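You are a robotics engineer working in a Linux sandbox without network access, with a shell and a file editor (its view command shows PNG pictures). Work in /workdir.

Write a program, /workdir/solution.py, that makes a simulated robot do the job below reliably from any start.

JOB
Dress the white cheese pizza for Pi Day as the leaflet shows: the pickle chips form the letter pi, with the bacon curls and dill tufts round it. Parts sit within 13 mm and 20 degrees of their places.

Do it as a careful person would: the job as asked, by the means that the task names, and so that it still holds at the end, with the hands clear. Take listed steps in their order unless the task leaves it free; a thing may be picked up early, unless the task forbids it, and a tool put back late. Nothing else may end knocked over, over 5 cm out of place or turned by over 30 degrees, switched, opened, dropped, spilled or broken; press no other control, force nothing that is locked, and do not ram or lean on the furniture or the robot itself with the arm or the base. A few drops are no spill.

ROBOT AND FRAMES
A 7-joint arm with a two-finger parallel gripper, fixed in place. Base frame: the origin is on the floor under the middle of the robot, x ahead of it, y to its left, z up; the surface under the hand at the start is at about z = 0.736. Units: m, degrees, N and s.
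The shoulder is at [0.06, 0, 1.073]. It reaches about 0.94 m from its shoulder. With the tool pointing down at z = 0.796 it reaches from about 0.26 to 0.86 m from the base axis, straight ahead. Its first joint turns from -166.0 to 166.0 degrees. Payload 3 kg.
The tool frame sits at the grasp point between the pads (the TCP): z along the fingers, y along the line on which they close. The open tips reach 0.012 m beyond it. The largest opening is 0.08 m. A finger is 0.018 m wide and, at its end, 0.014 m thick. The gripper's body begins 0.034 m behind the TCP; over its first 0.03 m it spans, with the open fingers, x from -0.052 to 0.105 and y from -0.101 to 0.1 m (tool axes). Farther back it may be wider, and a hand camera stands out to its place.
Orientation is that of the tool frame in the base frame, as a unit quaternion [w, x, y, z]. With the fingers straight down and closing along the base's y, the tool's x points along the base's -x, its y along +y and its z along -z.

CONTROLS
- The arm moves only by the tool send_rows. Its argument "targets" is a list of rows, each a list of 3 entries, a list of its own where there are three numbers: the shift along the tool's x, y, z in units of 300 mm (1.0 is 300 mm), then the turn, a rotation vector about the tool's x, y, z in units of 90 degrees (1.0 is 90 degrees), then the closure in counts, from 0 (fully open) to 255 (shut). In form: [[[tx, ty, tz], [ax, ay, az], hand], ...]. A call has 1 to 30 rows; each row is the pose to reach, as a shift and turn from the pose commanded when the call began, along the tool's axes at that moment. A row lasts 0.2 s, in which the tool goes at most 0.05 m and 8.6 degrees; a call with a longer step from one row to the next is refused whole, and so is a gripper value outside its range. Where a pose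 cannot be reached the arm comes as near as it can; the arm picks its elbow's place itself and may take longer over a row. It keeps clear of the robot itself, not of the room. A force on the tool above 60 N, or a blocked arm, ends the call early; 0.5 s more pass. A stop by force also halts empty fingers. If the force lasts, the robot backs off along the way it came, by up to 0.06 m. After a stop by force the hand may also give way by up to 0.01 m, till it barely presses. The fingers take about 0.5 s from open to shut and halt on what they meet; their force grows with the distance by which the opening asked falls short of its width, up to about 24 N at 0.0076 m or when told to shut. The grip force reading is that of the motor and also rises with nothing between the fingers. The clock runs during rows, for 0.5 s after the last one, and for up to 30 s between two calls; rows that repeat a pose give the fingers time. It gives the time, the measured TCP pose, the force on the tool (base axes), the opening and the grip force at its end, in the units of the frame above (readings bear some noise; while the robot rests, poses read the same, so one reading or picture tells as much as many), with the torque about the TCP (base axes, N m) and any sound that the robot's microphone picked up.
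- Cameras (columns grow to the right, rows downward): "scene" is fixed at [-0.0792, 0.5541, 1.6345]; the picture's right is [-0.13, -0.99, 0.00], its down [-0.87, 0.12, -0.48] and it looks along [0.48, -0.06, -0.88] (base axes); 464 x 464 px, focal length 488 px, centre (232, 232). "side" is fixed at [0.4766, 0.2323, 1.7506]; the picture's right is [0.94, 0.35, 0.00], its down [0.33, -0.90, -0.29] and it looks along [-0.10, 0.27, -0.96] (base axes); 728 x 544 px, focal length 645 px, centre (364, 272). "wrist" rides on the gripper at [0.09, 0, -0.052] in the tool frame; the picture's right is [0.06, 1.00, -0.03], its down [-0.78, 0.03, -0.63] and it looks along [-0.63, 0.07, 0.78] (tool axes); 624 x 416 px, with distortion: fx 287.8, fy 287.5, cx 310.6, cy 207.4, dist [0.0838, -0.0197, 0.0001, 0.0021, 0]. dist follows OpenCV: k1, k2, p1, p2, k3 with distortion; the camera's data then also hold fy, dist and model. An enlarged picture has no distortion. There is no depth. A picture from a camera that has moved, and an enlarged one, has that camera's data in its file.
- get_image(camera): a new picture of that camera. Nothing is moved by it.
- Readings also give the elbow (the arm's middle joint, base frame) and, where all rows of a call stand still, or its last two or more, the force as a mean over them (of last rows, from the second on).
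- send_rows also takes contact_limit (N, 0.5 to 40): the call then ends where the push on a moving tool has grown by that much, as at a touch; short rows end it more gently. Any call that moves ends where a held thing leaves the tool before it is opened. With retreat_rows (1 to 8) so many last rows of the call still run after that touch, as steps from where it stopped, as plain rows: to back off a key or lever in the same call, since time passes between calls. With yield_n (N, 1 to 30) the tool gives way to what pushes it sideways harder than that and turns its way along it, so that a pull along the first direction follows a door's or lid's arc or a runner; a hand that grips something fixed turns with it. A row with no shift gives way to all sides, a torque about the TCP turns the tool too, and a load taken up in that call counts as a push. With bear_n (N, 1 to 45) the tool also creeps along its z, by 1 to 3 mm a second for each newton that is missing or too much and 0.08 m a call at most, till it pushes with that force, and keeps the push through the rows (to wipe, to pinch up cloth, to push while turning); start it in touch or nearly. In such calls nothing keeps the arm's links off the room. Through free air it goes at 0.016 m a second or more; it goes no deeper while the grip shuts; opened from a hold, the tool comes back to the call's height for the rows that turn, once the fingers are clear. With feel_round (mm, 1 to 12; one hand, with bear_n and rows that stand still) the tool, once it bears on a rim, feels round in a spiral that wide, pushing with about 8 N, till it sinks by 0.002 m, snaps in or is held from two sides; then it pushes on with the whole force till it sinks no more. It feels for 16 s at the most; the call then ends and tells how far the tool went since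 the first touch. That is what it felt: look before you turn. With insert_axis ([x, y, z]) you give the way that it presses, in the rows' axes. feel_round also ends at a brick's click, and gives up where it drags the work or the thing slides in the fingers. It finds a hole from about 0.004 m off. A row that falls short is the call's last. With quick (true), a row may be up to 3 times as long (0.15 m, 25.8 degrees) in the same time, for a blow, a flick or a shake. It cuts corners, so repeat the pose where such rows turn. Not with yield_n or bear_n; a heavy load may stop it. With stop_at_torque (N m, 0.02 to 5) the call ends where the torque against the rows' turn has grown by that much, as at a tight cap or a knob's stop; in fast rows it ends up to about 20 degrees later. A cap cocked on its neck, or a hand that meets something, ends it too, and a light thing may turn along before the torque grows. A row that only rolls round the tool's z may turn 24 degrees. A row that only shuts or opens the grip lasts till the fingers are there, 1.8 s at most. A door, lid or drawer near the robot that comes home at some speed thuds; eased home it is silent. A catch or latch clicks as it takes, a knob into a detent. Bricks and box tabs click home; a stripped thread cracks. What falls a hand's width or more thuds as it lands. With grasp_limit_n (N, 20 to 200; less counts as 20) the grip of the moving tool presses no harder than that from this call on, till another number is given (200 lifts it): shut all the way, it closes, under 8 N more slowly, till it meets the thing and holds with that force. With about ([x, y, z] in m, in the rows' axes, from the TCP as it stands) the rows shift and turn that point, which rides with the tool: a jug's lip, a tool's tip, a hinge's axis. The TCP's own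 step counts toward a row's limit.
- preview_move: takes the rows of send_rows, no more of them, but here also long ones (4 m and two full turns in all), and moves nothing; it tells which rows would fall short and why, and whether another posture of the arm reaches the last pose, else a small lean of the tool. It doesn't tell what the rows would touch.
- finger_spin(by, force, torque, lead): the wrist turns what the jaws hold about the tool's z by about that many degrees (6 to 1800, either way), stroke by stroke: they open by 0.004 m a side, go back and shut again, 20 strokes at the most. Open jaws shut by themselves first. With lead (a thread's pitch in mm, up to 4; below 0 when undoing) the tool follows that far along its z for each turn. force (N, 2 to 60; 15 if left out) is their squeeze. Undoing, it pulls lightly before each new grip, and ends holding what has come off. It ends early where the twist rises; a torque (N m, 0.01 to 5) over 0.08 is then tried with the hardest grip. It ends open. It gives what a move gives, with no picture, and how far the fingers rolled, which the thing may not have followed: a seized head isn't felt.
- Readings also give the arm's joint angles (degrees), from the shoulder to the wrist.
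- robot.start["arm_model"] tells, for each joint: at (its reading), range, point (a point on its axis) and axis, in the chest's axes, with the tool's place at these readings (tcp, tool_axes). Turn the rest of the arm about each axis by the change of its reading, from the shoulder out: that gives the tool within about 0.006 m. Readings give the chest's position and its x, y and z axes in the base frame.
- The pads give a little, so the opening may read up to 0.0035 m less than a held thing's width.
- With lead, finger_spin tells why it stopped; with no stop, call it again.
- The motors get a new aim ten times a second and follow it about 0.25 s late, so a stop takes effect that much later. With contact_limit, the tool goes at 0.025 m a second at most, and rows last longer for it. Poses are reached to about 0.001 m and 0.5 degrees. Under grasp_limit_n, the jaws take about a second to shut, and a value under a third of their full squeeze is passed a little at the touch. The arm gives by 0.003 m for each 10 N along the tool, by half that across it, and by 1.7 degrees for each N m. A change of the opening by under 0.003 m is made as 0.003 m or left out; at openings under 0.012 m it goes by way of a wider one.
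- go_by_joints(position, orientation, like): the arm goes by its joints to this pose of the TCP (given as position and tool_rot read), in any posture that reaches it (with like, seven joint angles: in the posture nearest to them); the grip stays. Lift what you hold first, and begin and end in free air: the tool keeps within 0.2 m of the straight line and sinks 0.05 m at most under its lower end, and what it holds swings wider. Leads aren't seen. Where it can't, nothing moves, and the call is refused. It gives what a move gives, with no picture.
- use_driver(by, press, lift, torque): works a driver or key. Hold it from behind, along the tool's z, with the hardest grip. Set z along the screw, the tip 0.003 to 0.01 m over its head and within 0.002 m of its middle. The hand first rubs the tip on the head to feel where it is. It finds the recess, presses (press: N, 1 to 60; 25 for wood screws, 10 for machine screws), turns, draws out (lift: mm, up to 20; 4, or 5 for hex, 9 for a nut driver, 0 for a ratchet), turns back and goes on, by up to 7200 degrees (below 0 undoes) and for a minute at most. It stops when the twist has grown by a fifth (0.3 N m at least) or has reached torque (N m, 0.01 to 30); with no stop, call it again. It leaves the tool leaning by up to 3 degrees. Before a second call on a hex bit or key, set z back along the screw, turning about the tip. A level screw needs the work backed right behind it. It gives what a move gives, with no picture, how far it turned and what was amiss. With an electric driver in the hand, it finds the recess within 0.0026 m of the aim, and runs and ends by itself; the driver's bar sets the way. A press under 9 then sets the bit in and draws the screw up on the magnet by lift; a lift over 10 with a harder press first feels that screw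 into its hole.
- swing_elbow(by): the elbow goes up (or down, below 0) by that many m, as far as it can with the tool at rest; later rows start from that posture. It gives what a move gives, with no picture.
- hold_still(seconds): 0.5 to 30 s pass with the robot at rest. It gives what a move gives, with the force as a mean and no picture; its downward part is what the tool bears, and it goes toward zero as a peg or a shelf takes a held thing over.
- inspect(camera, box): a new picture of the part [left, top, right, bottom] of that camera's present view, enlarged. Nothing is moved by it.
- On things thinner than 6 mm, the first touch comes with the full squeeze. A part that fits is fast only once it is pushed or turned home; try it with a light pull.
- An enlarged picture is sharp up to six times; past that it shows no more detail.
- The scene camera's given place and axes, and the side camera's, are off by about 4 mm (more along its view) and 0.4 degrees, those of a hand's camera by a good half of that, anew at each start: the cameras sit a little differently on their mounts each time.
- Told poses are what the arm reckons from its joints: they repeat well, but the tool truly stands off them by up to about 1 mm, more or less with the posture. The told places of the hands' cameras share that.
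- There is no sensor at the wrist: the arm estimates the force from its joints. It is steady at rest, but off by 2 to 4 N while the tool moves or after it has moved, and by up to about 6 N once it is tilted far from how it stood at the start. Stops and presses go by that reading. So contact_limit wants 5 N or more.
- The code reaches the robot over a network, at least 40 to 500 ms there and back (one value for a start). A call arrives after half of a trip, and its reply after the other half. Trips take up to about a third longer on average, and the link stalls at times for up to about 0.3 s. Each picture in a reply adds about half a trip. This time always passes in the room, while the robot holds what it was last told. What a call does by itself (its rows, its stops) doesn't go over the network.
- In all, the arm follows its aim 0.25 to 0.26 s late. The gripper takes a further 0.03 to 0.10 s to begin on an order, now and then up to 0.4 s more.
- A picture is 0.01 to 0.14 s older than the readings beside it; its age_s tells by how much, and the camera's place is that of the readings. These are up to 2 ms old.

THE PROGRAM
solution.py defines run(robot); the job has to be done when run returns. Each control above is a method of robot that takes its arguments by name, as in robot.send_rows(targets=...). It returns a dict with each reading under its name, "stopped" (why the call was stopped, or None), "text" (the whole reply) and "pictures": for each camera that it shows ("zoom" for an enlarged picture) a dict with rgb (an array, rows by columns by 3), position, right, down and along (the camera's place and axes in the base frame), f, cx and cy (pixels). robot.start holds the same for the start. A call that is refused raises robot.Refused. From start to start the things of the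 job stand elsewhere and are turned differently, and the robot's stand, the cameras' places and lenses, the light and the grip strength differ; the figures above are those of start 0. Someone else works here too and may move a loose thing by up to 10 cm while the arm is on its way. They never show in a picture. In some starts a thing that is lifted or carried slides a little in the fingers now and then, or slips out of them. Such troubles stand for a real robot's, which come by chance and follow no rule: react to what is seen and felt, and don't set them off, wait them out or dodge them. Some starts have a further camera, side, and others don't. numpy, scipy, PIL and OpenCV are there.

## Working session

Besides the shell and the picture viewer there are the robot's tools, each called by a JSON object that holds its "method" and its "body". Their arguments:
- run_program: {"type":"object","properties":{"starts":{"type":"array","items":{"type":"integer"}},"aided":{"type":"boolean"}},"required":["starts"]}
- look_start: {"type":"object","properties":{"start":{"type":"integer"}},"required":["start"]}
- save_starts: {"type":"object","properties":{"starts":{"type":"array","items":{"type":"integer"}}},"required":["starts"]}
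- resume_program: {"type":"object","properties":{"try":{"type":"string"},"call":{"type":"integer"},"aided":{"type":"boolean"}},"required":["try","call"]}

Start 0 reads:
clock: 0.0
position: [0.493, 0.163, 1.0406]
tool_rot: [0.0, 0.0, 1.0, 0.0]
contact_force: [0.0, 0.0, 0.0]
torque: [0.0, 0.0, 0.0]
width: 0.0801
grip_force: 0.1
joint angles: [19.5, -12.5, 1.1, 137.3, 0.3, 55.2, 20.4]
elbow: [0.0709, 0.0061, 1.3989]
chest position: [-0.0001, 0.0, 1.073]
chest axes: [[1.0, 0.0002, 0.0], [-0.0002, 1.0, 0.0], [0.0, 0.0, 1.0]]
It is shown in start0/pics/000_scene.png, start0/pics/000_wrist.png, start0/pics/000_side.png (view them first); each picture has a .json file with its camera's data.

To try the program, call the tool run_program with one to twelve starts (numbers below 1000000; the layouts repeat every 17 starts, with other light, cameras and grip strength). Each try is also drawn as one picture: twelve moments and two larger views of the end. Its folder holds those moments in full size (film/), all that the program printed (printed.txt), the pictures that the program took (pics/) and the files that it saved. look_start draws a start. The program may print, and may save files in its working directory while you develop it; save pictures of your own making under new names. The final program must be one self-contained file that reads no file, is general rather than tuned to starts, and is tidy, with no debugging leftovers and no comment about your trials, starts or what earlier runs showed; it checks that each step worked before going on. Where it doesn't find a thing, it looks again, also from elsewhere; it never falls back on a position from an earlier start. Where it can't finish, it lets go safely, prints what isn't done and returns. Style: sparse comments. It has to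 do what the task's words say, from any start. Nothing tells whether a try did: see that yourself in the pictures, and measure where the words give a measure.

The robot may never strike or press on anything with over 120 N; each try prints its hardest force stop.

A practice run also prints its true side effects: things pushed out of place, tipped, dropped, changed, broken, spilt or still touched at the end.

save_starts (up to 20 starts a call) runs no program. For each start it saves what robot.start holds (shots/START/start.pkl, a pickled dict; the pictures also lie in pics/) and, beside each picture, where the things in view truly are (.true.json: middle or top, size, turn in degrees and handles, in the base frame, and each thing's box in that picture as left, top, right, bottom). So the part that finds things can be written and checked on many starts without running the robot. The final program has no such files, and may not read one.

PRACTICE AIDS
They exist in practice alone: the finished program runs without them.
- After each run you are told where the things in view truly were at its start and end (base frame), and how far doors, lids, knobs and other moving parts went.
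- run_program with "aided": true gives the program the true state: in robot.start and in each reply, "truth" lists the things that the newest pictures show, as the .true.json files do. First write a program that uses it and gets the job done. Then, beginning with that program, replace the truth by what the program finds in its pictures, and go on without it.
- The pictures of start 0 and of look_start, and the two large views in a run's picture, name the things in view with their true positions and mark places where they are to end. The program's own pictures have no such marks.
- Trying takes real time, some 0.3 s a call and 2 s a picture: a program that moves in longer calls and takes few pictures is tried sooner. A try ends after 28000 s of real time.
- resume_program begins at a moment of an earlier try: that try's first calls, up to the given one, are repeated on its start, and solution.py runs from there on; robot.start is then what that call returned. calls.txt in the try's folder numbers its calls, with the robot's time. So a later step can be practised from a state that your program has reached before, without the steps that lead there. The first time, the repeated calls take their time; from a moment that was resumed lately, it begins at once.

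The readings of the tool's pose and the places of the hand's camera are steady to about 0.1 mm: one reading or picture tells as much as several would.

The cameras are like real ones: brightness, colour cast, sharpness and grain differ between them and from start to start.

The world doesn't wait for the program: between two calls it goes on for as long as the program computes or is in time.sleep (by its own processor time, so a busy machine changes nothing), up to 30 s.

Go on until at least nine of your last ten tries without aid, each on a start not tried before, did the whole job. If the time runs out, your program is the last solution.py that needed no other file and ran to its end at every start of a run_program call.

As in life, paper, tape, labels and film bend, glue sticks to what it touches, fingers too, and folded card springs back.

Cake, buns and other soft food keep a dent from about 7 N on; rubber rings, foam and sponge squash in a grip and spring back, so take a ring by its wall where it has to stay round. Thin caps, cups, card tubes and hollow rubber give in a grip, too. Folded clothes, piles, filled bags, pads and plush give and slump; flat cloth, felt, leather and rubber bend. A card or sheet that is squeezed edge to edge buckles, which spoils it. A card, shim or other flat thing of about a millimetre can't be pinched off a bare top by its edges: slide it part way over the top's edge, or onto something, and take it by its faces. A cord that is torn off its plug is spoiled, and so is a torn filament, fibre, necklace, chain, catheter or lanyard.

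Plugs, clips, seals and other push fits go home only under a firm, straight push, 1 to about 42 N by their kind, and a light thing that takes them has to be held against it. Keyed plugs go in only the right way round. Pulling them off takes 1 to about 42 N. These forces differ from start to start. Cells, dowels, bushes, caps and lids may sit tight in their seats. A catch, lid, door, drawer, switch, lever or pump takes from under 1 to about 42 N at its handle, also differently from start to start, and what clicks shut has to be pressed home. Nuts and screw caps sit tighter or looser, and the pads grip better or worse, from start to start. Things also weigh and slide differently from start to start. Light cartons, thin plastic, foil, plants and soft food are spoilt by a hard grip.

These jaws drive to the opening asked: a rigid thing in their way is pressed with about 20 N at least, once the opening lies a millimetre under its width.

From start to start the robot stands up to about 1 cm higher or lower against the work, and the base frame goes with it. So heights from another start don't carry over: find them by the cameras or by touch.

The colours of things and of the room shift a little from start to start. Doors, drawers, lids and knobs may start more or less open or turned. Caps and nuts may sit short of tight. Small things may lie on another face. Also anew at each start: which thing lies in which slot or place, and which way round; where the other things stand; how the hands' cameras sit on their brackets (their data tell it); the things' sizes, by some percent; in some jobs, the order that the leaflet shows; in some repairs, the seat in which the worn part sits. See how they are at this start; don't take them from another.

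```bash
cd /workdir; ls -laR . | head -50; cat start0/pics/*.json; nproc; free -g; python3 -c "import cv2, scipy, numpy; print(cv2.__version__, scipy.__version__, numpy.__version__)"; pip list 2>/dev/null
```

```text
.:
total 16
drwxr-xr-x  4 agent agent 4096 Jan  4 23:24 .
drwxr-xr-x 22 root  root  4096 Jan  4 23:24 ..
drwxr-xr-x  2 agent agent 4096 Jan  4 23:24 pics
drwxr-xr-x  3 agent agent 4096 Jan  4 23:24 start0

./pics:
total 8
drwxr-xr-x 2 agent agent 4096 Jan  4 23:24 .
drwxr-xr-x 4 agent agent 4096 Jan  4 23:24 ..

./start0:
total 12
drwxr-xr-x 3 agent agent 4096 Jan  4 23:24 .
drwxr-xr-x 4 agent agent 4096 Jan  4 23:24 ..
drwxr-xr-x 2 agent agent 4096 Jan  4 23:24 pics

./start0/pics:
total 1196
drwxr-xr-x 2 agent agent   4096 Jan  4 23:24 .
drwxr-xr-x 3 agent agent   4096 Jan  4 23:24 ..
-rw-r--r-- 1 agent agent    200 Jan  1  1970 000_scene.json
-rw-r--r-- 1 agent agent 328289 Jan  1  1970 000_scene.png
-rw-r--r-- 1 agent agent    195 Jan  1  1970 000_side.json
-rw-r--r-- 1 agent agent 582266 Jan  1  1970 000_side.png
-rw-r--r-- 1 agent agent    275 Jan  1  1970 000_wrist.json
-rw-r--r-- 1 agent agent 283123 Jan  1  1970 000_wrist.png
{"position": [-0.0792, 0.5541, 1.6345], "right": [-0.1321, -0.9912, 0.0], "down": [-0.8687, 0.1157, -0.4817], "along": [0.4775, -0.0636, -0.8763], "f": 487.6, "cx": 232.0, "cy": 232.0, "age_s": 0.057}{"position": [0.4766, 0.2323, 1.7506], "right": [0.937, 0.3493, 0.0], "down": [0.3348, -0.898, -0.2856], "along": [-0.0998, 0.2676, -0.9584], "f": 645.0, "cx": 364.0, "cy": 272.0, "age_s": 0.084}{"position": [0.4038, 0.1625, 1.0919], "right": [-0.0629, 0.9974, 0.0336], "down": [0.7776, 0.0279, 0.628], "along": [0.6256, 0.0656, -0.7774], "f": 287.8, "cx": 310.6, "cy": 207.4, "fy": 287.5, "dist": [0.0838, -0.0197, 0.0001, 0.0021, 0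], "model": "radial", "age_s": 0.044}2
               total        used        free      shared  buff/cache   available
Mem:               3           0           3           0           0           3
Swap:              0           0           0
4.12.0 1.16.1 2.3.5
```

View /workdir/start0/pics/000_scene.png

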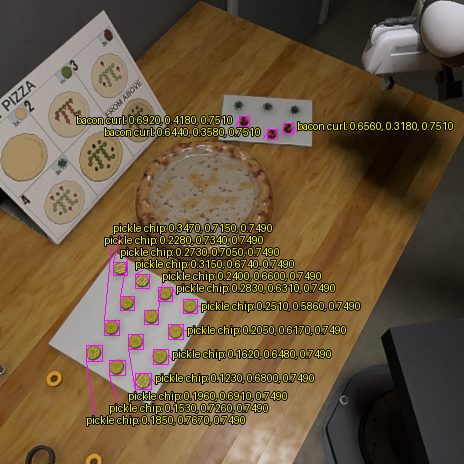

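View /workdir/start0/pics/000_wrist.png

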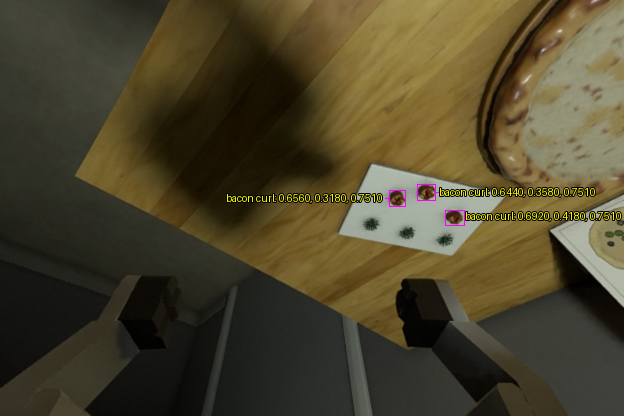

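View /workdir/start0/pics/000_side.png

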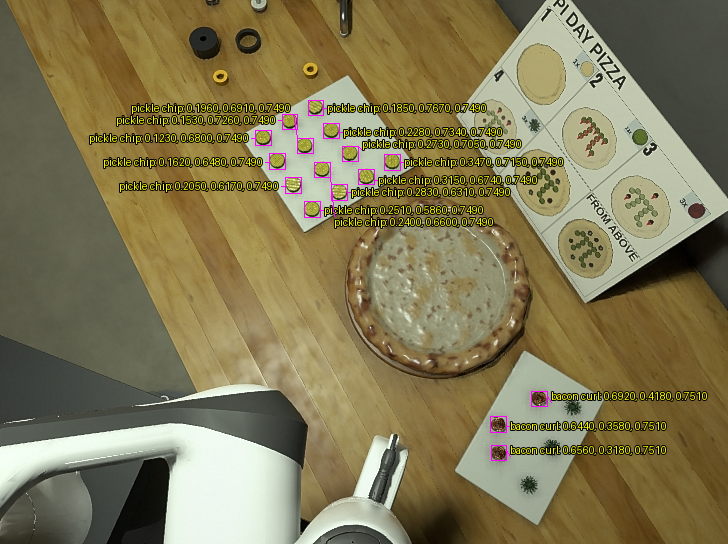

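{"method": "save_starts", "body": {"starts": [0,1,2,3,4,5,6,7,8,9,10,11,12,13,14,15,16]}}

```text
shots/0: start.pkl, pics/000_scene.true.json, pics/000_wrist.true.json, pics/000_side.true.json
shots/1: start.pkl, pics/000_scene.true.json, pics/000_wrist.true.json, pics/000_side.true.json
shots/2: start.pkl, pics/000_scene.true.json, pics/000_wrist.true.json, pics/000_side.true.json
shots/3: start.pkl, pics/000_scene.true.json, pics/000_wrist.true.json, pics/000_side.true.json
shots/4: start.pkl, pics/000_scene.true.json, pics/000_wrist.true.json, pics/000_side.true.json
shots/5: start.pkl, pics/000_scene.true.json, pics/000_wrist.true.json, pics/000_side.true.json
shots/6: start.pkl, pics/000_scene.true.json, pics/000_wrist.true.json, pics/000_side.true.json
shots/7: start.pkl, pics/000_scene.true.json, pics/000_wrist.true.json, pics/000_side.true.json
shots/8: start.pkl, pics/000_scene.true.json, pics/000_wrist.true.json, pics/000_side.true.json
shots/9: start.pkl, pics/000_scene.true.json, pics/000_wrist.true.json, pics/000_side.true.json
shots/10: start.pkl, pics/000_scene.true.json, pics/000_wrist.true.json, pics/000_side.true.json
shots/11: start.pkl, pics/000_scene.true.json, pics/000_wrist.true.json, pics/000_side.true.json
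shots/12: start.pkl, pics/000_scene.true.json, pics/000_wrist.true.json, pics/000_side.true.json
shots/13: start.pkl, pics/000_scene.true.json, pics/000_wrist.true.json, pics/000_side.true.json
shots/14: start.pkl, pics/000_scene.true.json, pics/000_wrist.true.json, pics/000_side.true.json
shots/15: start.pkl, pics/000_scene.true.json, pics/000_wrist.true.json, pics/000_side.true.json
shots/16: start.pkl, pics/000_scene.true.json, pics/000_wrist.true.json, pics/000_side.true.json
```

```bash
cd /workdir; ls shots/0 shots/0/pics; cat shots/0/pics/000_scene.true.json; echo; cat shots/0/pics/000_side.true.json | head -c 1500; python3 -c "
import pickle
d=pickle.load(open('shots/0/start.pkl','rb'))
for k,v in d.items():
    if k!='pictures': print(k,v)
for k,v in d['pictures'].items(): print(k,{a:(b if a!='rgb' else b.shape) for a,b in v.items()})
"
```

```text
shots/0:
pics
start.pkl

shots/0/pics:
000_scene.json
000_scene.png
000_scene.true.json
000_side.json
000_side.png
000_side.true.json
000_wrist.json
000_wrist.png
000_wrist.true.json
{"time_s": 0.0, "things": [{"name": "pickle chip", "centre": [0.251, 0.586, 0.749], "size": [0.027, 0.027, 0.009], "yaw": -31.0, "tilt": 0, "foot_top_z": [0.745, 0.754], "box": [183, 299, 197, 313]}, {"name": "pickle chip", "centre": [0.205, 0.617, 0.749], "size": [0.027, 0.027, 0.009], "yaw": -79.0, "tilt": 0, "foot_top_z": [0.745, 0.754], "box": [168, 324, 183, 339]}, {"name": "pickle chip", "centre": [0.162, 0.648, 0.749], "size": [0.027, 0.027, 0.009], "yaw": 161.0, "tilt": 0, "foot_top_z": [0.745, 0.754], "box": [153, 349, 168, 364]}, {"name": "pickle chip", "centre": [0.123, 0.68, 0.749], "size": [0.027, 0.027, 0.009], "yaw": -132.0, "tilt": 0, "foot_top_z": [0.745, 0.754], "box": [135, 373, 151, 389]}, {"name": "pickle chip", "centre":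 [0.283, 0.631, 0.749], "size": [0.027, 0.027, 0.009], "yaw": 107.0, "tilt": 0, "foot_top_z": [0.745, 0.754], "box": [158, 287, 172, 301]}, {"name": "pickle chip", "centre": [0.24, 0.66, 0.749], "size": [0.027, 0.027, 0.009], "yaw": -39.0, "tilt": 0, "foot_top_z": [0.745, 0.754], "box": [144, 310, 158, 324]}, {"name": "pickle chip", "centre": [0.196, 0.691, 0.749], "size": [0.027, 0.027, 0.009], "yaw": -17.0, "tilt": 0, "foot_top_z": [0.745, 0.754], "box": [128, 334, 143, 349]}, {"name": "pickle chip", "centre": [0.153, 0.726, 0.749], "size": [0.027, 0.027, 0.009], "yaw": 167.0, "tilt": 0, "foot_top_z": [0.745, 0.754], "box": [109, 360, 125, 375]}, {"name": "pickle chip", "centre": [0.315, 0.674, 0.749], "size": [0.027, 0.027, 0.009], "yaw": -135.0, "tilt": 0, "foot_top_z": [0.745, 0.754], "box": [135, 274, 149, 288]}, {"name": "pickle chip", "centre": [0.273, 0.705, 0.749], "size": [0.027, 0.027, 0.009], "yaw": 150.0, "tilt": 0, "foot_top_z": [0.745, 0.754], "box": [120, 296, 134, 310]}, {"name": "pickle chip", "centre": [0.228, 0.734, 0.749], "size": [0.027, 0.027, 0.009], "yaw": -35.0, "tilt": 0, "foot_top_z": [0.745, 0.754], "box": [104, 320, 119, 335]}, {"name": "pickle chip", "centre": [0.185, 0.767, 0.749], "size": [0.027, 0.027, 0.009], "yaw": -100.0, "tilt": 0, "foot_top_z": [0.745, 0.754], "box": [86, 345, 102, 361]}, {"name": "pickle chip", "centre": [0.347, 0.715, 0.749], "size": [0.027, 0.027, 0.009], "yaw": -163.0, "tilt": 0, "foot_top_z": [0.745, 0.754], "box": [113, 262, 127, 275]}, {"name": "bacon curl", "centre": [0.656, 0.318, 0.751], "size": [0.023, 0.023, 0.013], "yaw": -23.0, "tilt": 0, "foot_top_z": [0.745, 0.758], "box": [283, 123, 293, 133]}, {"name": "bacon curl", "centre": [0.644, 0.358, 0.751], "size": [0.023, 0.023, 0.013], "yaw": 22.0, "tilt":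 0, "foot_top_z": [0.745, 0.758], "box": [267, 129, 277, 139]}, {"name": "bacon curl", "centre": [0.692, 0.418, 0.751], "size": [0.023, 0.023, 0.013], "yaw": 179.0, "tilt": 0, "foot_top_z": [0.745, 0.758], "box": [239, 116, 249, 126]}]}
{"time_s": 0.0, "things": [{"name": "pickle chip", "centre": [0.251, 0.586, 0.749], "size": [0.027, 0.027, 0.009], "yaw": -31.0, "tilt": 0, "foot_top_z": [0.745, 0.754], "box": [304, 201, 320, 217]}, {"name": "pickle chip", "centre": [0.205, 0.617, 0.749], "size": [0.027, 0.027, 0.009], "yaw": -79.0, "tilt": 0, "foot_top_z": [0.745, 0.754], "box": [285, 177, 301, 193]}, {"name": "pickle chip", "centre": [0.162, 0.648, 0.749], "size": [0.027, 0.027, 0.009], "yaw": 161.0, "tilt": 0, "foot_top_z": [0.745, 0.754], "box": [269, 153, 285, 169]}, {"name": "pickle chip", "centre": [0.123, 0.68, 0.749], "size": [0.027, 0.027, 0.009], "yaw": -132.0, "tilt": 0, "foot_top_z": [0.745, 0.754], "box": [255, 130, 271, 145]}, {"name": "pickle chip", "centre": [0.283, 0.631, 0.749], "size": [0.027, 0.027, 0.009], "yaw": 107.0, "tilt": 0, "foot_top_z": [0.745, 0.754], "box": [331, 184, 347, 200]}, {"name": "pickle chip", "centre": [0.24, 0.66, 0.749], "size": [0.027, 0.027, 0.009], "yaw": -39.0, "tilt": 0, "foot_top_z": [0.745, 0.754], "box": [314, 162, 330, 177]}, {"name": "pickle chip", "centre": [0.196, 0.691, 0.749], "size": [0.027, 0.027, 0.009], "yaw": -17.0, "tilt": 0, "foot_top_z": [0.745, 0.754], "box": [297, 138, 313, 153]}, {"name": "pickle chip", "centre": [0.153, 0.726, 0.749], "size": [0.027, 0.027, 0.009], "yaw": 167.0, "tilt": 0, "foot_top_z": [0.745, 0.754], "box": [282, 114, 297, 129]}, {"name": "pickle chip", "centre": [0.315, 0.674, 0.749], "size": [0.027, 0.027, 0.009], "yastopped None
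text clock: 0.0
position: [0.493, 0.163, 1.0406]
tool_rot: [0.0, 0.0, 1.0, 0.0]
contact_force: [0.0, 0.0, 0.0]
torque: [0.0, 0.0, 0.0]
width: 0.0801
grip_force: 0.1
joint angles: [19.5, -12.5, 1.1, 137.3, 0.3, 55.2, 20.4]
elbow: [0.0709, 0.0061, 1.3989]
chest position: [-0.0001, 0.0, 1.073]
chest axes: [[1.0, 0.0002, 0.0], [-0.0002, 1.0, 0.0], [0.0, 0.0, 1.0]]
clock 0.0
position [0.493, 0.163, 1.0406]
tool_rot [0.0, 0.0, 1.0, 0.0]
contact_force [0.0, 0.0, 0.0]
torque [0.0, 0.0, 0.0]
width 0.0801
grip_force 0.1
joint angles [19.5, -12.5, 1.1, 137.3, 0.3, 55.2, 20.4]
elbow [0.0709, 0.0061, 1.3989]
chest position [-0.0001, 0.0, 1.073]
chest axes [[1.0, 0.0002, 0.0], [-0.0002, 1.0, 0.0], [0.0, 0.0, 1.0]]
arm_model {'at': [19.52, -12.46, 1.08, 137.32, 0.27, 55.16, 20.42], 'range': [[-164.0, 164.0], [-99.0, 99.0], [-164.0, 164.0], [6.0, 174.0], [-164.0, 164.0], [-33.0, 179.0], [-209.0, 119.0]], 'point': [[0.06, 0.0, 0.0], [0.06, 0.0, 0.0], [-0.0042, -0.0228, 0.3086], [0.0712, 0.0056, 0.3264], [0.4105, 0.1324, 0.1746], [0.4105, 0.1324, 0.1746], [0.4929, 0.1631, 0.0675]], 'axis': [[0.0, 0.0, 1.0], [-0.3342, 0.9425, 0.0], [-0.2033, -0.0721, 0.9765], [-0.3515, 0.9362, -0.0041], [0.769, 0.2863, -0.5716], [-0.349, 0.9371, -0.0002], [-0.0003, -0.0003, -1.0]], 'slides': [False, False, False, False, False, False, False], 'tcp': [0.4929, 0.163, -0.0325], 'tool_axes': [[-1.0, -0.0001, 0.0003], [-0.0001, 1.0, -0.0003], [-0.0003, -0.0003, -1.0]]}
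scene {'position': array([-0.0792,  0.5541,  1.6345]), 'right': array([-0.1321, -0.9912,  0.    ]), 'down': array([-0.8687,  0.1157, -0.4817]), 'along': array([ 0.4775, -0.0636, -0.8763]), 'f': 487.6, 'cx': 232.0, 'cy': 232.0, 'age_s': 0.057, 'rgb': (464, 464, 3)}
wrist {'position': array([0.4038, 0.1625, 1.0919]), 'right': array([-0.0629,  0.9974,  0.0336]), 'down': array([0.7776, 0.0279, 0.628 ]), 'along': array([ 0.6256,  0.0656, -0.7774]), 'f': 287.8, 'cx': 310.6, 'cy': 207.4, 'fy': 287.5, 'dist': array([ 0.0838, -0.0197,  0.0001,  0.0021,  0.    ]), 'model': 'radial', 'age_s': 0.044, 'rgb': (416, 624, 3)}
side {'position': array([0.4766, 0.2323, 1.7506]), 'right': array([0.937 , 0.3493, 0.    ]), 'down': array([ 0.3348, -0.898 , -0.2856]), 'along': array([-0.0998,  0.2676, -0.9584]), 'f': 645.0, 'cx': 364.0, 'cy': 272.0, 'age_s': 0.084, 'rgb': (544, 728, 3)}
```

```bash
cd /workdir; mkdir -p v; python3 -c "
import pickle,cv2,numpy as np
ims=[]
for s in range(17):
    d=pickle.load(open(f'shots/{s}/start.pkl','rb'))
    print(s,d['position'],d['tool_rot'],{k:(v['rgb'].shape,np.round(v['position'],2).tolist(),round(v['f'])) for k,v in d['pictures'].items()})
    im=cv2.resize(d['pictures']['scene']['rgb'],(464,464))[:,:,::-1].copy()
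    cv2.putText(im,str(s),(5,25),0,0.9,(0,255,255),2)
    ims.append(im)
ims.append(ims[0]*0)
cv2.imwrite('v/sc_a.png',np.vstack([np.hstack(ims[i*3:i*3+3]) for i in range(3)]))
cv2.imwrite('v/sc_b.png',np.vstack([np.hstack(ims[i*3:i*3+3]) for i in range(3,6)]))
"
```

```text
0 [0.493, 0.163, 1.0406] [0.0, 0.0, 1.0, 0.0] {'scene': ((464, 464, 3), [-0.08, 0.55, 1.63], 488), 'wrist': ((416, 624, 3), [0.4, 0.16, 1.09], 288), 'side': ((544, 728, 3), [0.48, 0.23, 1.75], 645)}
1 [0.2306, 0.2943, 1.0235] [0.0, -0.001, 1.0, 0.0] {'scene': ((464, 464, 3), [0.79, -0.2, 1.4], 520), 'wrist': ((416, 624, 3), [0.14, 0.3, 1.07], 235), 'side': ((544, 728, 3), [0.43, 0.25, 1.8], 637)}
2 [0.3598, 0.388, 1.066] [0.0, 0.0, 1.0, 0.0] {'scene': ((464, 464, 3), [-0.29, 0.59, 1.48], 572), 'wrist': ((416, 624, 3), [0.27, 0.38, 1.11], 255), 'side': ((544, 728, 3), [0.33, 0.34, 1.83], 747)}
3 [0.2223, 0.3713, 1.0526] [0.0, 0.0, 1.0, 0.001] {'scene': ((464, 464, 3), [0.75, -0.08, 1.57], 513), 'wrist': ((416, 624, 3), [0.14, 0.37, 1.1], 286), 'side': ((544, 728, 3), [0.19, 0.39, 1.79], 618)}
4 [0.4684, 0.2703, 1.1051] [0.0, 0.0, 1.0, 0.0] {'scene': ((464, 464, 3), [-0.19, 0.64, 1.48], 544), 'wrist': ((416, 624, 3), [0.38, 0.27, 1.15], 282), 'side': ((544, 728, 3), [0.45, 0.21, 1.8], 681)}
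5 [0.4805, 0.26, 1.0857] [-0.001, 0.001, 1.0, 0.0] {'scene': ((464, 464, 3), [-0.14, 0.63, 1.65], 522), 'wrist': ((416, 624, 3), [0.39, 0.26, 1.13], 254), 'side': ((544, 728, 3), [0.38, 0.25, 1.82], 747)}
6 [0.3865, 0.4046, 1.0169] [-0.001, -0.001, 1.0, -0.001] {'scene': ((464, 464, 3), [0.94, 0.28, 1.65], 523), 'wrist': ((416, 624, 3), [0.3, 0.41, 1.07], 236), 'side': ((544, 728, 3), [-0.02, 0.31, 2.07], 747)}
7 [-0.0798, 0.4023, 1.0591] [0.0, 0.0, 1.0, 0.0] {'scene': ((464, 464, 3), [0.73, -0.12, 1.58], 452), 'wrist': ((416, 624, 3), [-0.16, 0.4, 1.11], 263), 'side': ((544, 728, 3), [0.05, 0.26, 1.8], 676)}
8 [0.3973, 0.2306, 0.9991] [0.0, 0.0, 1.0, 0.0] {'scene': ((464, 464, 3), [-0.28, 0.51, 1.54], 541), 'wrist': ((416, 624, 3), [0.31, 0.23, 1.05], 264), 'side': ((544, 728, 3), [0.35, 0.15, 1.77], 711)}
9 [0.0902, 0.5345, 1.0657] [0.0, 0.0, 1.0, 0.0] {'scene': ((464, 464, 3), [-0.09, 0.81, 1.51], 480), 'wrist': ((416, 624, 3), [0.0, 0.54, 1.12], 248), 'side': ((544, 728, 3), [0.29, 0.12, 1.78], 730)}
10 [0.5354, 0.0518, 1.0464] [0.001, -0.002, 1.0, -0.001] {'scene': ((464, 464, 3), [-0.09, 0.5, 1.65], 520), 'wrist': ((416, 624, 3), [0.45, 0.04, 1.1], 277), 'side': ((544, 728, 3), [0.26, 0.19, 2.17], 747)}
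11 [0.051, 0.5196, 1.0301] [0.0, 0.0, 1.0, 0.0] {'scene': ((464, 464, 3), [0.78, -0.51, 1.62], 637), 'wrist': ((416, 624, 3), [-0.04, 0.52, 1.08], 246), 'side': ((544, 728, 3), [0.27, 0.32, 1.82], 727)}
12 [0.3869, 0.1374, 1.1073] [0.0, 0.0, 1.0, 0.0] {'scene': ((464, 464, 3), [0.84, -0.1, 1.42], 486), 'wrist': ((416, 624, 3), [0.3, 0.13, 1.16], 292), 'side': ((544, 728, 3), [0.21, 0.2, 1.75], 747)}
13 [0.0177, 0.4758, 1.0756] [0.0, 0.0, 1.0, 0.0] {'scene': ((464, 464, 3), [0.65, -0.33, 1.41], 443), 'wrist': ((416, 624, 3), [-0.07, 0.47, 1.13], 230), 'side': ((544, 728, 3), [0.2, 0.45, 1.8], 562)}
14 [0.3477, 0.3388, 1.068] [0.001, 0.001, 1.0, 0.001] {'scene': ((464, 464, 3), [-0.29, 0.68, 1.95], 637), 'wrist': ((416, 624, 3), [0.26, 0.34, 1.12], 240), 'side': ((544, 728, 3), [0.18, 0.32, 1.79], 662)}
15 [0.4695, 0.2985, 0.9897] [0.001, 0.0, 1.0, 0.0] {'scene': ((464, 464, 3), [-0.34, 0.41, 1.41], 583), 'wrist': ((416, 624, 3), [0.38, 0.3, 1.04], 279), 'side': ((544, 728, 3), [0.36, 0.32, 1.83], 712)}
16 [0.394, 0.1397, 1.0367] [-0.001, 0.0, 1.0, 0.0] {'scene': ((464, 464, 3), [-0.41, 0.61, 1.84], 637), 'wrist': ((416, 624, 3), [0.31, 0.14, 1.08], 252), 'side': ((544, 728, 3), [0.4, 0.18, 1.76], 743)}
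```

View /workdir/v/sc_a.png

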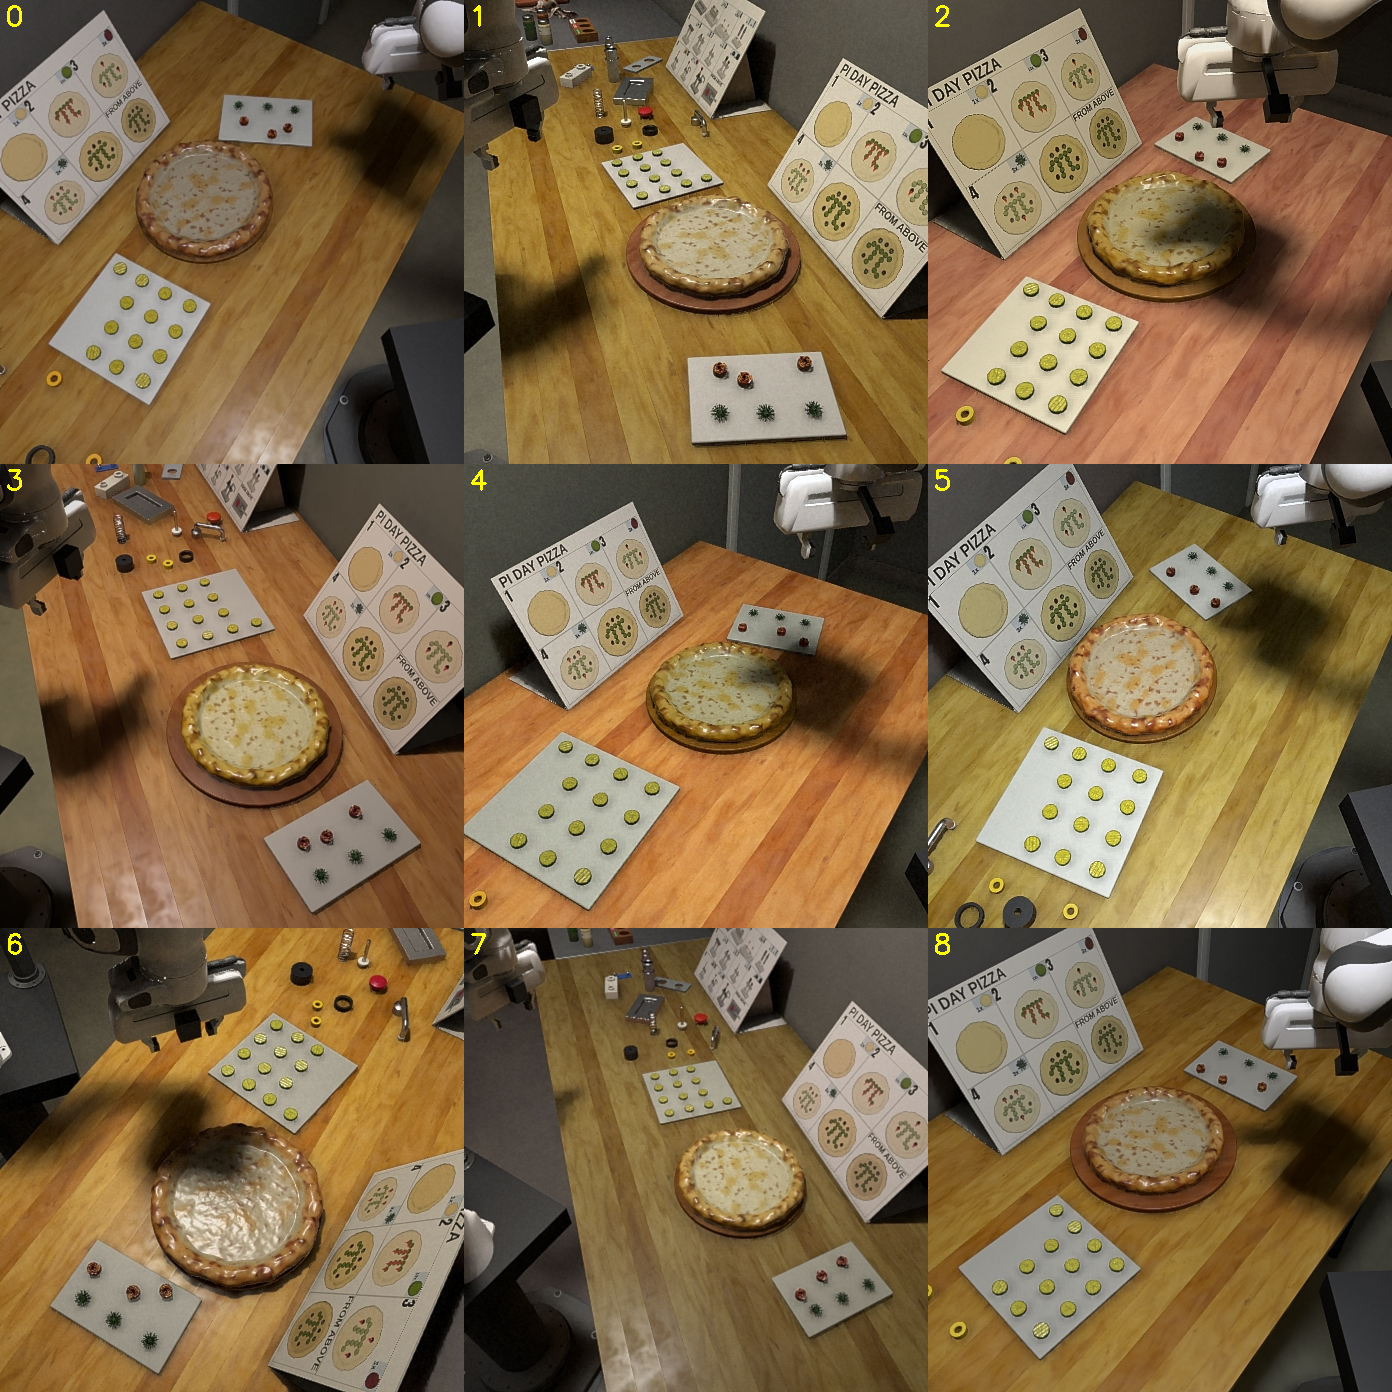

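View /workdir/v/sc_b.png

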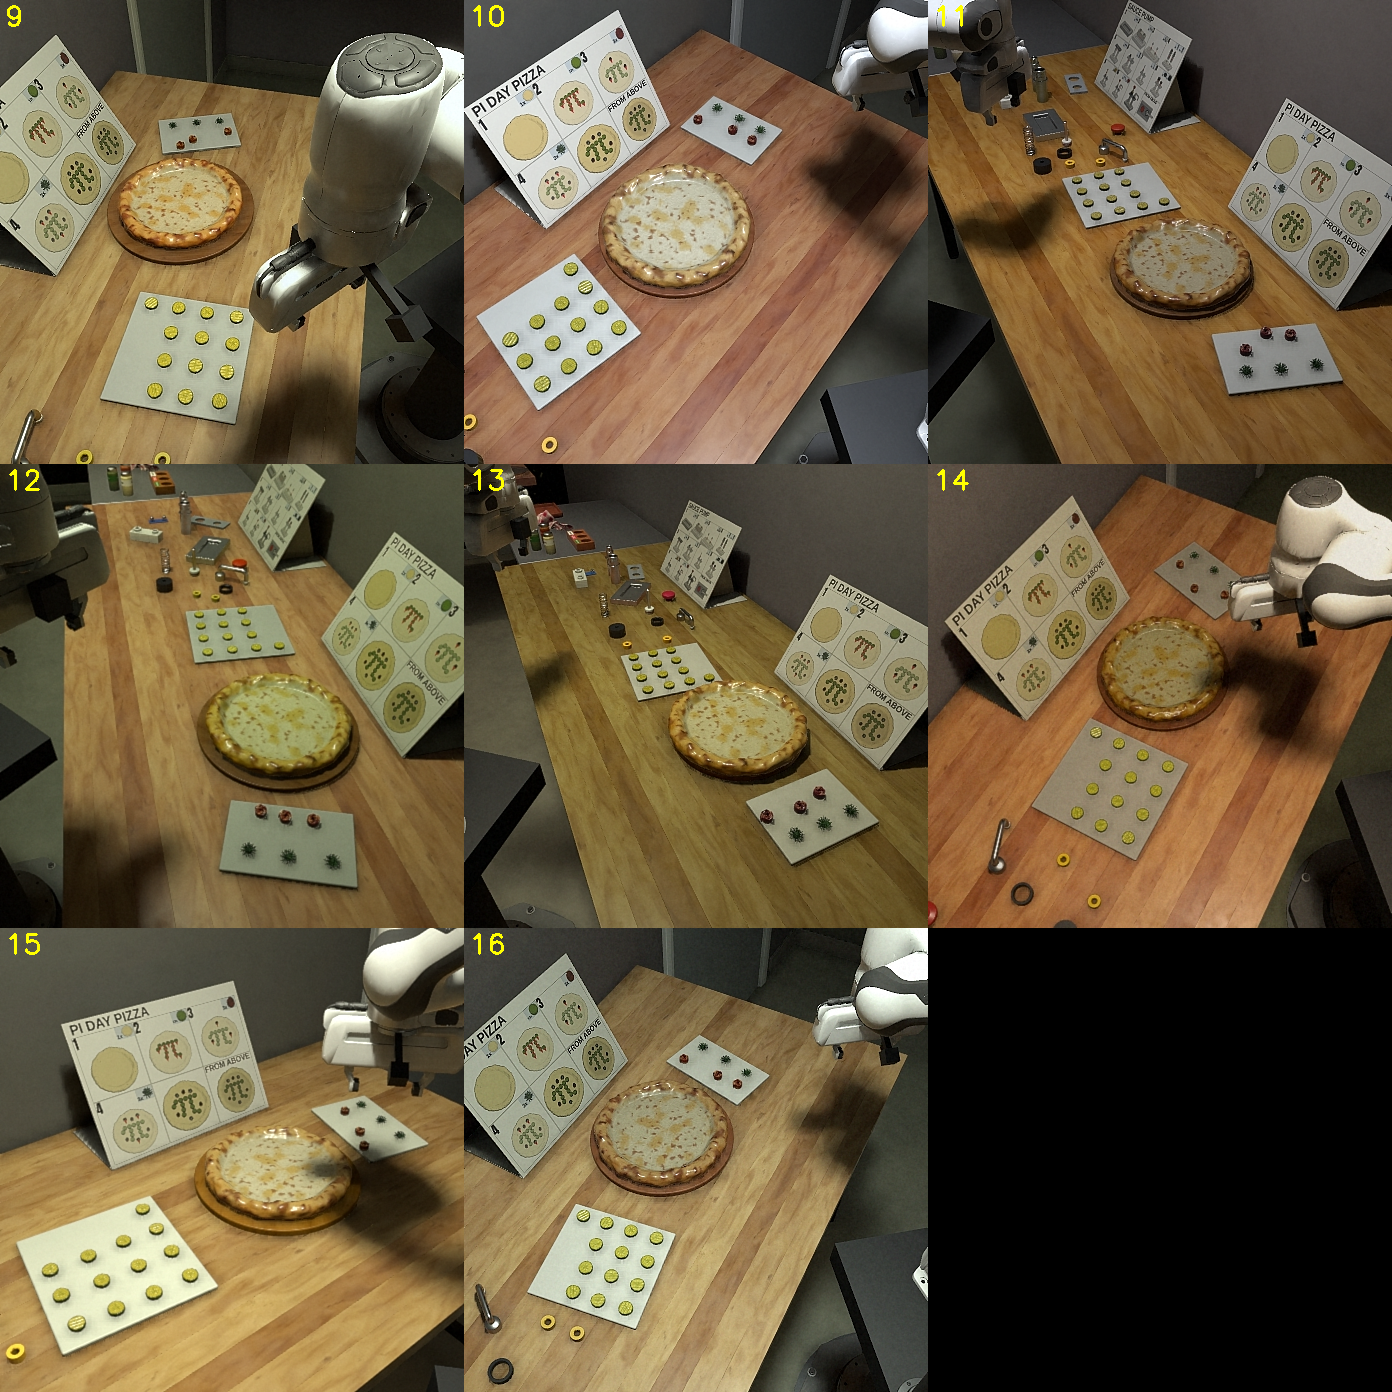

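```bash
cd /workdir; cat > solution.py <<'E'
import numpy as np, pickle
def run(robot):
    print(robot.start.get('truth'))
    print([a for a in dir(robot) if not a.startswith('_')])
    for cam,box in [('side',[450,0,728,310]),('side',[540,200,635,295]),('side',[495,135,590,230]),('side',[340,190,540,390]),('side',[450,345,610,530]),('side',[240,70,410,235])]:
        r=robot.inspect(camera=cam,box=box)
        print(r['text']); print({k:{a:(b if a!='rgb' else b.shape) for a,b in v.items()} for k,v in r['pictures'].items()})
        print(r.get('truth'))
E
python3 -c "
import json,glob,collections
for s in range(17):
    c={}
    for f in glob.glob(f'shots/{s}/pics/*.true.json'):
        j=json.load(open(f))
        for t in j['things']: c[(t['name'],tuple(t.get('centre',[0])))]=t
    print(s,collections.Counter(k[0] for k in c), {t['name']:(t['size'],t['foot_top_z'],t['tilt']) for t in c.values()})
"
```

```text
0 Counter({'pickle chip': 13, 'bacon curl': 3}) {'pickle chip': ([0.027, 0.027, 0.009], [0.745, 0.754], 0), 'bacon curl': ([0.023, 0.023, 0.013], [0.745, 0.758], 0)}
1 Counter({'pickle chip': 13, 'bacon curl': 3}) {'pickle chip': ([0.026, 0.026, 0.009], [0.754, 0.763], 0), 'bacon curl': ([0.022, 0.022, 0.013], [0.755, 0.768], 0)}
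2 Counter({'pickle chip': 13, 'bacon curl': 3}) {'pickle chip': ([0.027, 0.027, 0.009], [0.748, 0.757], 0), 'bacon curl': ([0.023, 0.023, 0.013], [0.748, 0.761], 0)}
3 Counter({'pickle chip': 13, 'bacon curl': 3}) {'pickle chip': ([0.026, 0.026, 0.009], [0.753, 0.761], 0), 'bacon curl': ([0.022, 0.022, 0.013], [0.753, 0.767], 0)}
4 Counter({'pickle chip': 13, 'bacon curl': 3}) {'pickle chip': ([0.025, 0.025, 0.008], [0.752, 0.76], 0), 'bacon curl': ([0.022, 0.022, 0.013], [0.751, 0.764], 0)}
5 Counter({'pickle chip': 13, 'bacon curl': 3}) {'pickle chip': ([0.028, 0.028, 0.009], [0.741, 0.75], 0), 'bacon curl': ([0.024, 0.024, 0.014], [0.74, 0.754], 0)}
6 Counter({'pickle chip': 13, 'bacon curl': 3}) {'pickle chip': ([0.029, 0.029, 0.01], [0.757, 0.767], 0), 'bacon curl': ([0.025, 0.025, 0.014], [0.758, 0.772], 0)}
7 Counter({'pickle chip': 13, 'bacon curl': 3}) {'pickle chip': ([0.027, 0.027, 0.009], [0.745, 0.754], 0), 'bacon curl': ([0.023, 0.023, 0.014], [0.745, 0.759], 0)}
8 Counter({'pickle chip': 13, 'bacon curl': 3}) {'pickle chip': ([0.026, 0.026, 0.009], [0.748, 0.757], 0), 'bacon curl': ([0.022, 0.022, 0.013], [0.748, 0.761], 0)}
9 Counter({'pickle chip': 13, 'bacon curl': 3}) {'pickle chip': ([0.025, 0.025, 0.008], [0.747, 0.755], 0), 'bacon curl': ([0.022, 0.022, 0.013], [0.747, 0.76], 0)}
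10 Counter({'pickle chip': 13, 'bacon curl': 3}) {'pickle chip': ([0.028, 0.028, 0.009], [0.75, 0.759], 0), 'bacon curl': ([0.024, 0.024, 0.014], [0.75, 0.764], 0)}
11 Counter({'pickle chip': 13, 'bacon curl': 3}) {'pickle chip': ([0.027, 0.027, 0.009], [0.742, 0.751], 0), 'bacon curl': ([0.023, 0.023, 0.013], [0.742, 0.756], 0)}
12 Counter({'pickle chip': 13, 'bacon curl': 3}) {'pickle chip': ([0.026, 0.026, 0.009], [0.755, 0.764], 0), 'bacon curl': ([0.022, 0.022, 0.013], [0.756, 0.769], 0)}
13 Counter({'pickle chip': 13, 'bacon curl': 3}) {'pickle chip': ([0.029, 0.029, 0.01], [0.742, 0.752], 0), 'bacon curl': ([0.024, 0.024, 0.014], [0.743, 0.757], 0)}
14 Counter({'pickle chip': 13, 'bacon curl': 3}) {'pickle chip': ([0.026, 0.026, 0.009], [0.741, 0.75], 0), 'bacon curl': ([0.022, 0.022, 0.013], [0.741, 0.754], 0)}
15 Counter({'pickle chip': 13, 'bacon curl': 3}) {'pickle chip': ([0.025, 0.025, 0.008], [0.742, 0.751], 0), 'bacon curl': ([0.022, 0.022, 0.013], [0.742, 0.754], 0)}
16 Counter({'pickle chip': 13, 'bacon curl': 3}) {'pickle chip': ([0.027, 0.027, 0.009], [0.741, 0.75], 0), 'bacon curl': ([0.023, 0.023, 0.014], [0.741, 0.754], 0)}
```

{"method": "run_program", "body": {"starts": [0], "aided": true}}

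```text
start 0: the program ran to its end; ended at 3 s after 6 calls; force stops 0; side effects: none; picture: runs/002_start0/film.png
truly, at the start (base frame, m): pickle chip middle [0.251, 0.586, 0.749], turned -31.0 degrees; pickle chip middle [0.205, 0.617, 0.749], turned -79.0 degrees; pickle chip middle [0.162, 0.648, 0.749], turned 161.0 degrees; pickle chip middle [0.123, 0.68, 0.749], turned -132.0 degrees; pickle chip middle [0.283, 0.631, 0.749], turned 107.0 degrees; pickle chip middle [0.24, 0.66, 0.749], turned -39.0 degrees; pickle chip middle [0.196, 0.691, 0.749], turned -17.0 degrees; pickle chip middle [0.153, 0.726, 0.749], turned 167.0 degrees; pickle chip middle [0.315, 0.674, 0.749], turned -135.0 degrees; pickle chip middle [0.273, 0.705, 0.749], turned 150.0 degrees; pickle chip middle [0.228, 0.734, 0.749], turned -35.0 degrees; pickle chip middle [0.185, 0.767, 0.749], turned -100.0 degrees; pickle chip middle [0.347, 0.715, 0.749], turned -163.0 degrees; bacon curl middle [0.656, 0.318, 0.751], turned -23.0 degrees; bacon curl middle [0.644, 0.358, 0.751], turned 22.0 degrees; bacon curl middle [0.692, 0.418, 0.751], turned 179.0 degrees
truly, at the end (base frame, m): pickle chip middle [0.251, 0.586, 0.749], turned -31.0 degrees; pickle chip middle [0.205, 0.617, 0.749], turned -79.0 degrees; pickle chip middle [0.162, 0.648, 0.749], turned 161.0 degrees; pickle chip middle [0.123, 0.68, 0.749], turned -132.0 degrees; pickle chip middle [0.283, 0.631, 0.749], turned 107.0 degrees; pickle chip middle [0.24, 0.66, 0.749], turned -39.0 degrees; pickle chip middle [0.196, 0.691, 0.749], turned -17.0 degrees; pickle chip middle [0.153, 0.726, 0.749], turned 167.0 degrees; pickle chip middle [0.315, 0.674, 0.749], turned -135.0 degrees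; pickle chip middle [0.273, 0.705, 0.749], turned 150.0 degrees; pickle chip middle [0.228, 0.734, 0.749], turned -35.0 degrees; pickle chip middle [0.185, 0.767, 0.749], turned -100.0 degrees; pickle chip middle [0.347, 0.715, 0.749], turned -163.0 degrees; bacon curl middle [0.656, 0.318, 0.751], turned -23.0 degrees; bacon curl middle [0.644, 0.358, 0.751], turned 22.0 degrees; bacon curl middle [0.692, 0.418, 0.751], turned 179.0 degrees
ray([0.937 , 0.3493, 0.    ]), 'down': array([ 0.3348, -0.898 , -0.2856]), 'along': array([-0.0998,  0.2676, -0.9584]), 'f': 2126.4, 'cx': 492.6, 'cy': 666.0, 'age_s': 0.106, 'rgb': (544, 728, 3)}}
[{'name': 'pickle chip', 'centre': [0.251, 0.586, 0.749], 'size': [0.027, 0.027, 0.009], 'yaw': -31.0, 'tilt': 0, 'foot_top_z': [0.745, 0.754]}, {'name': 'pickle chip', 'centre': [0.205, 0.617, 0.749], 'size': [0.027, 0.027, 0.009], 'yaw': -79.0, 'tilt': 0, 'foot_top_z': [0.745, 0.754]}, {'name': 'pickle chip', 'centre': [0.162, 0.648, 0.749], 'size': [0.027, 0.027, 0.009], 'yaw': 161.0, 'tilt': 0, 'foot_top_z': [0.745, 0.754]}, {'name': 'pickle chip', 'centre': [0.123, 0.68, 0.749], 'size': [0.027, 0.027, 0.009], 'yaw': -132.0, 'tilt': 0, 'foot_top_z': [0.745, 0.754]}, {'name': 'pickle chip', 'centre': [0.283, 0.631, 0.749], 'size': [0.027, 0.027, 0.009], 'yaw': 107.0, 'tilt': 0, 'foot_top_z': [0.745, 0.754]}, {'name': 'pickle chip', 'centre': [0.24, 0.66, 0.749], 'size': [0.027, 0.027, 0.009], 'yaw': -39.0, 'tilt': 0, 'foot_top_z': [0.745, 0.754]}, {'name': 'pickle chip', 'centre': [0.196, 0.691, 0.749], 'size': [0.027, 0.027, 0.009], 'yaw': -17.0, 'tilt': 0, 'foot_top_z': [0.745, 0.754]}, {'name': 'pickle chip', 'centre': [0.153, 0.726, 0.749], 'size': [0.027, 0.027, 0.009], 'yaw': 167.0, 'tilt': 0, 'foot_top_z': [0.745, 0.754]}, {'name':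 'pickle chip', 'centre': [0.315, 0.674, 0.749], 'size': [0.027, 0.027, 0.009], 'yaw': -135.0, 'tilt': 0, 'foot_top_z': [0.745, 0.754]}, {'name': 'pickle chip', 'centre': [0.273, 0.705, 0.749], 'size': [0.027, 0.027, 0.009], 'yaw': 150.0, 'tilt': 0, 'foot_top_z': [0.745, 0.754]}, {'name': 'pickle chip', 'centre': [0.228, 0.734, 0.749], 'size': [0.027, 0.027, 0.009], 'yaw': -35.0, 'tilt': 0, 'foot_top_z': [0.745, 0.754]}, {'name': 'pickle chip', 'centre': [0.185, 0.767, 0.749], 'size': [0.027, 0.027, 0.009], 'yaw': -100.0, 'tilt': 0, 'foot_top_z': [0.745, 0.754]}, {'name': 'pickle chip', 'centre': [0.347, 0.715, 0.749], 'size': [0.027, 0.027, 0.009], 'yaw': -163.0, 'tilt': 0, 'foot_top_z': [0.745, 0.754]}, {'name': 'bacon curl', 'centre': [0.656, 0.318, 0.751], 'size': [0.023, 0.023, 0.013], 'yaw': -23.0, 'tilt': 0, 'foot_top_z': [0.745, 0.758]}, {'name': 'bacon curl', 'centre': [0.644, 0.358, 0.751], 'size': [0.023, 0.023, 0.013], 'yaw': 22.0, 'tilt': 0, 'foot_top_z': [0.745, 0.758]}, {'name': 'bacon curl', 'centre': [0.692, 0.418, 0.751], 'size': [0.023, 0.023, 0.013], 'yaw': 179.0, 'tilt': 0, 'foot_top_z': [0.745, 0.758]}]
```

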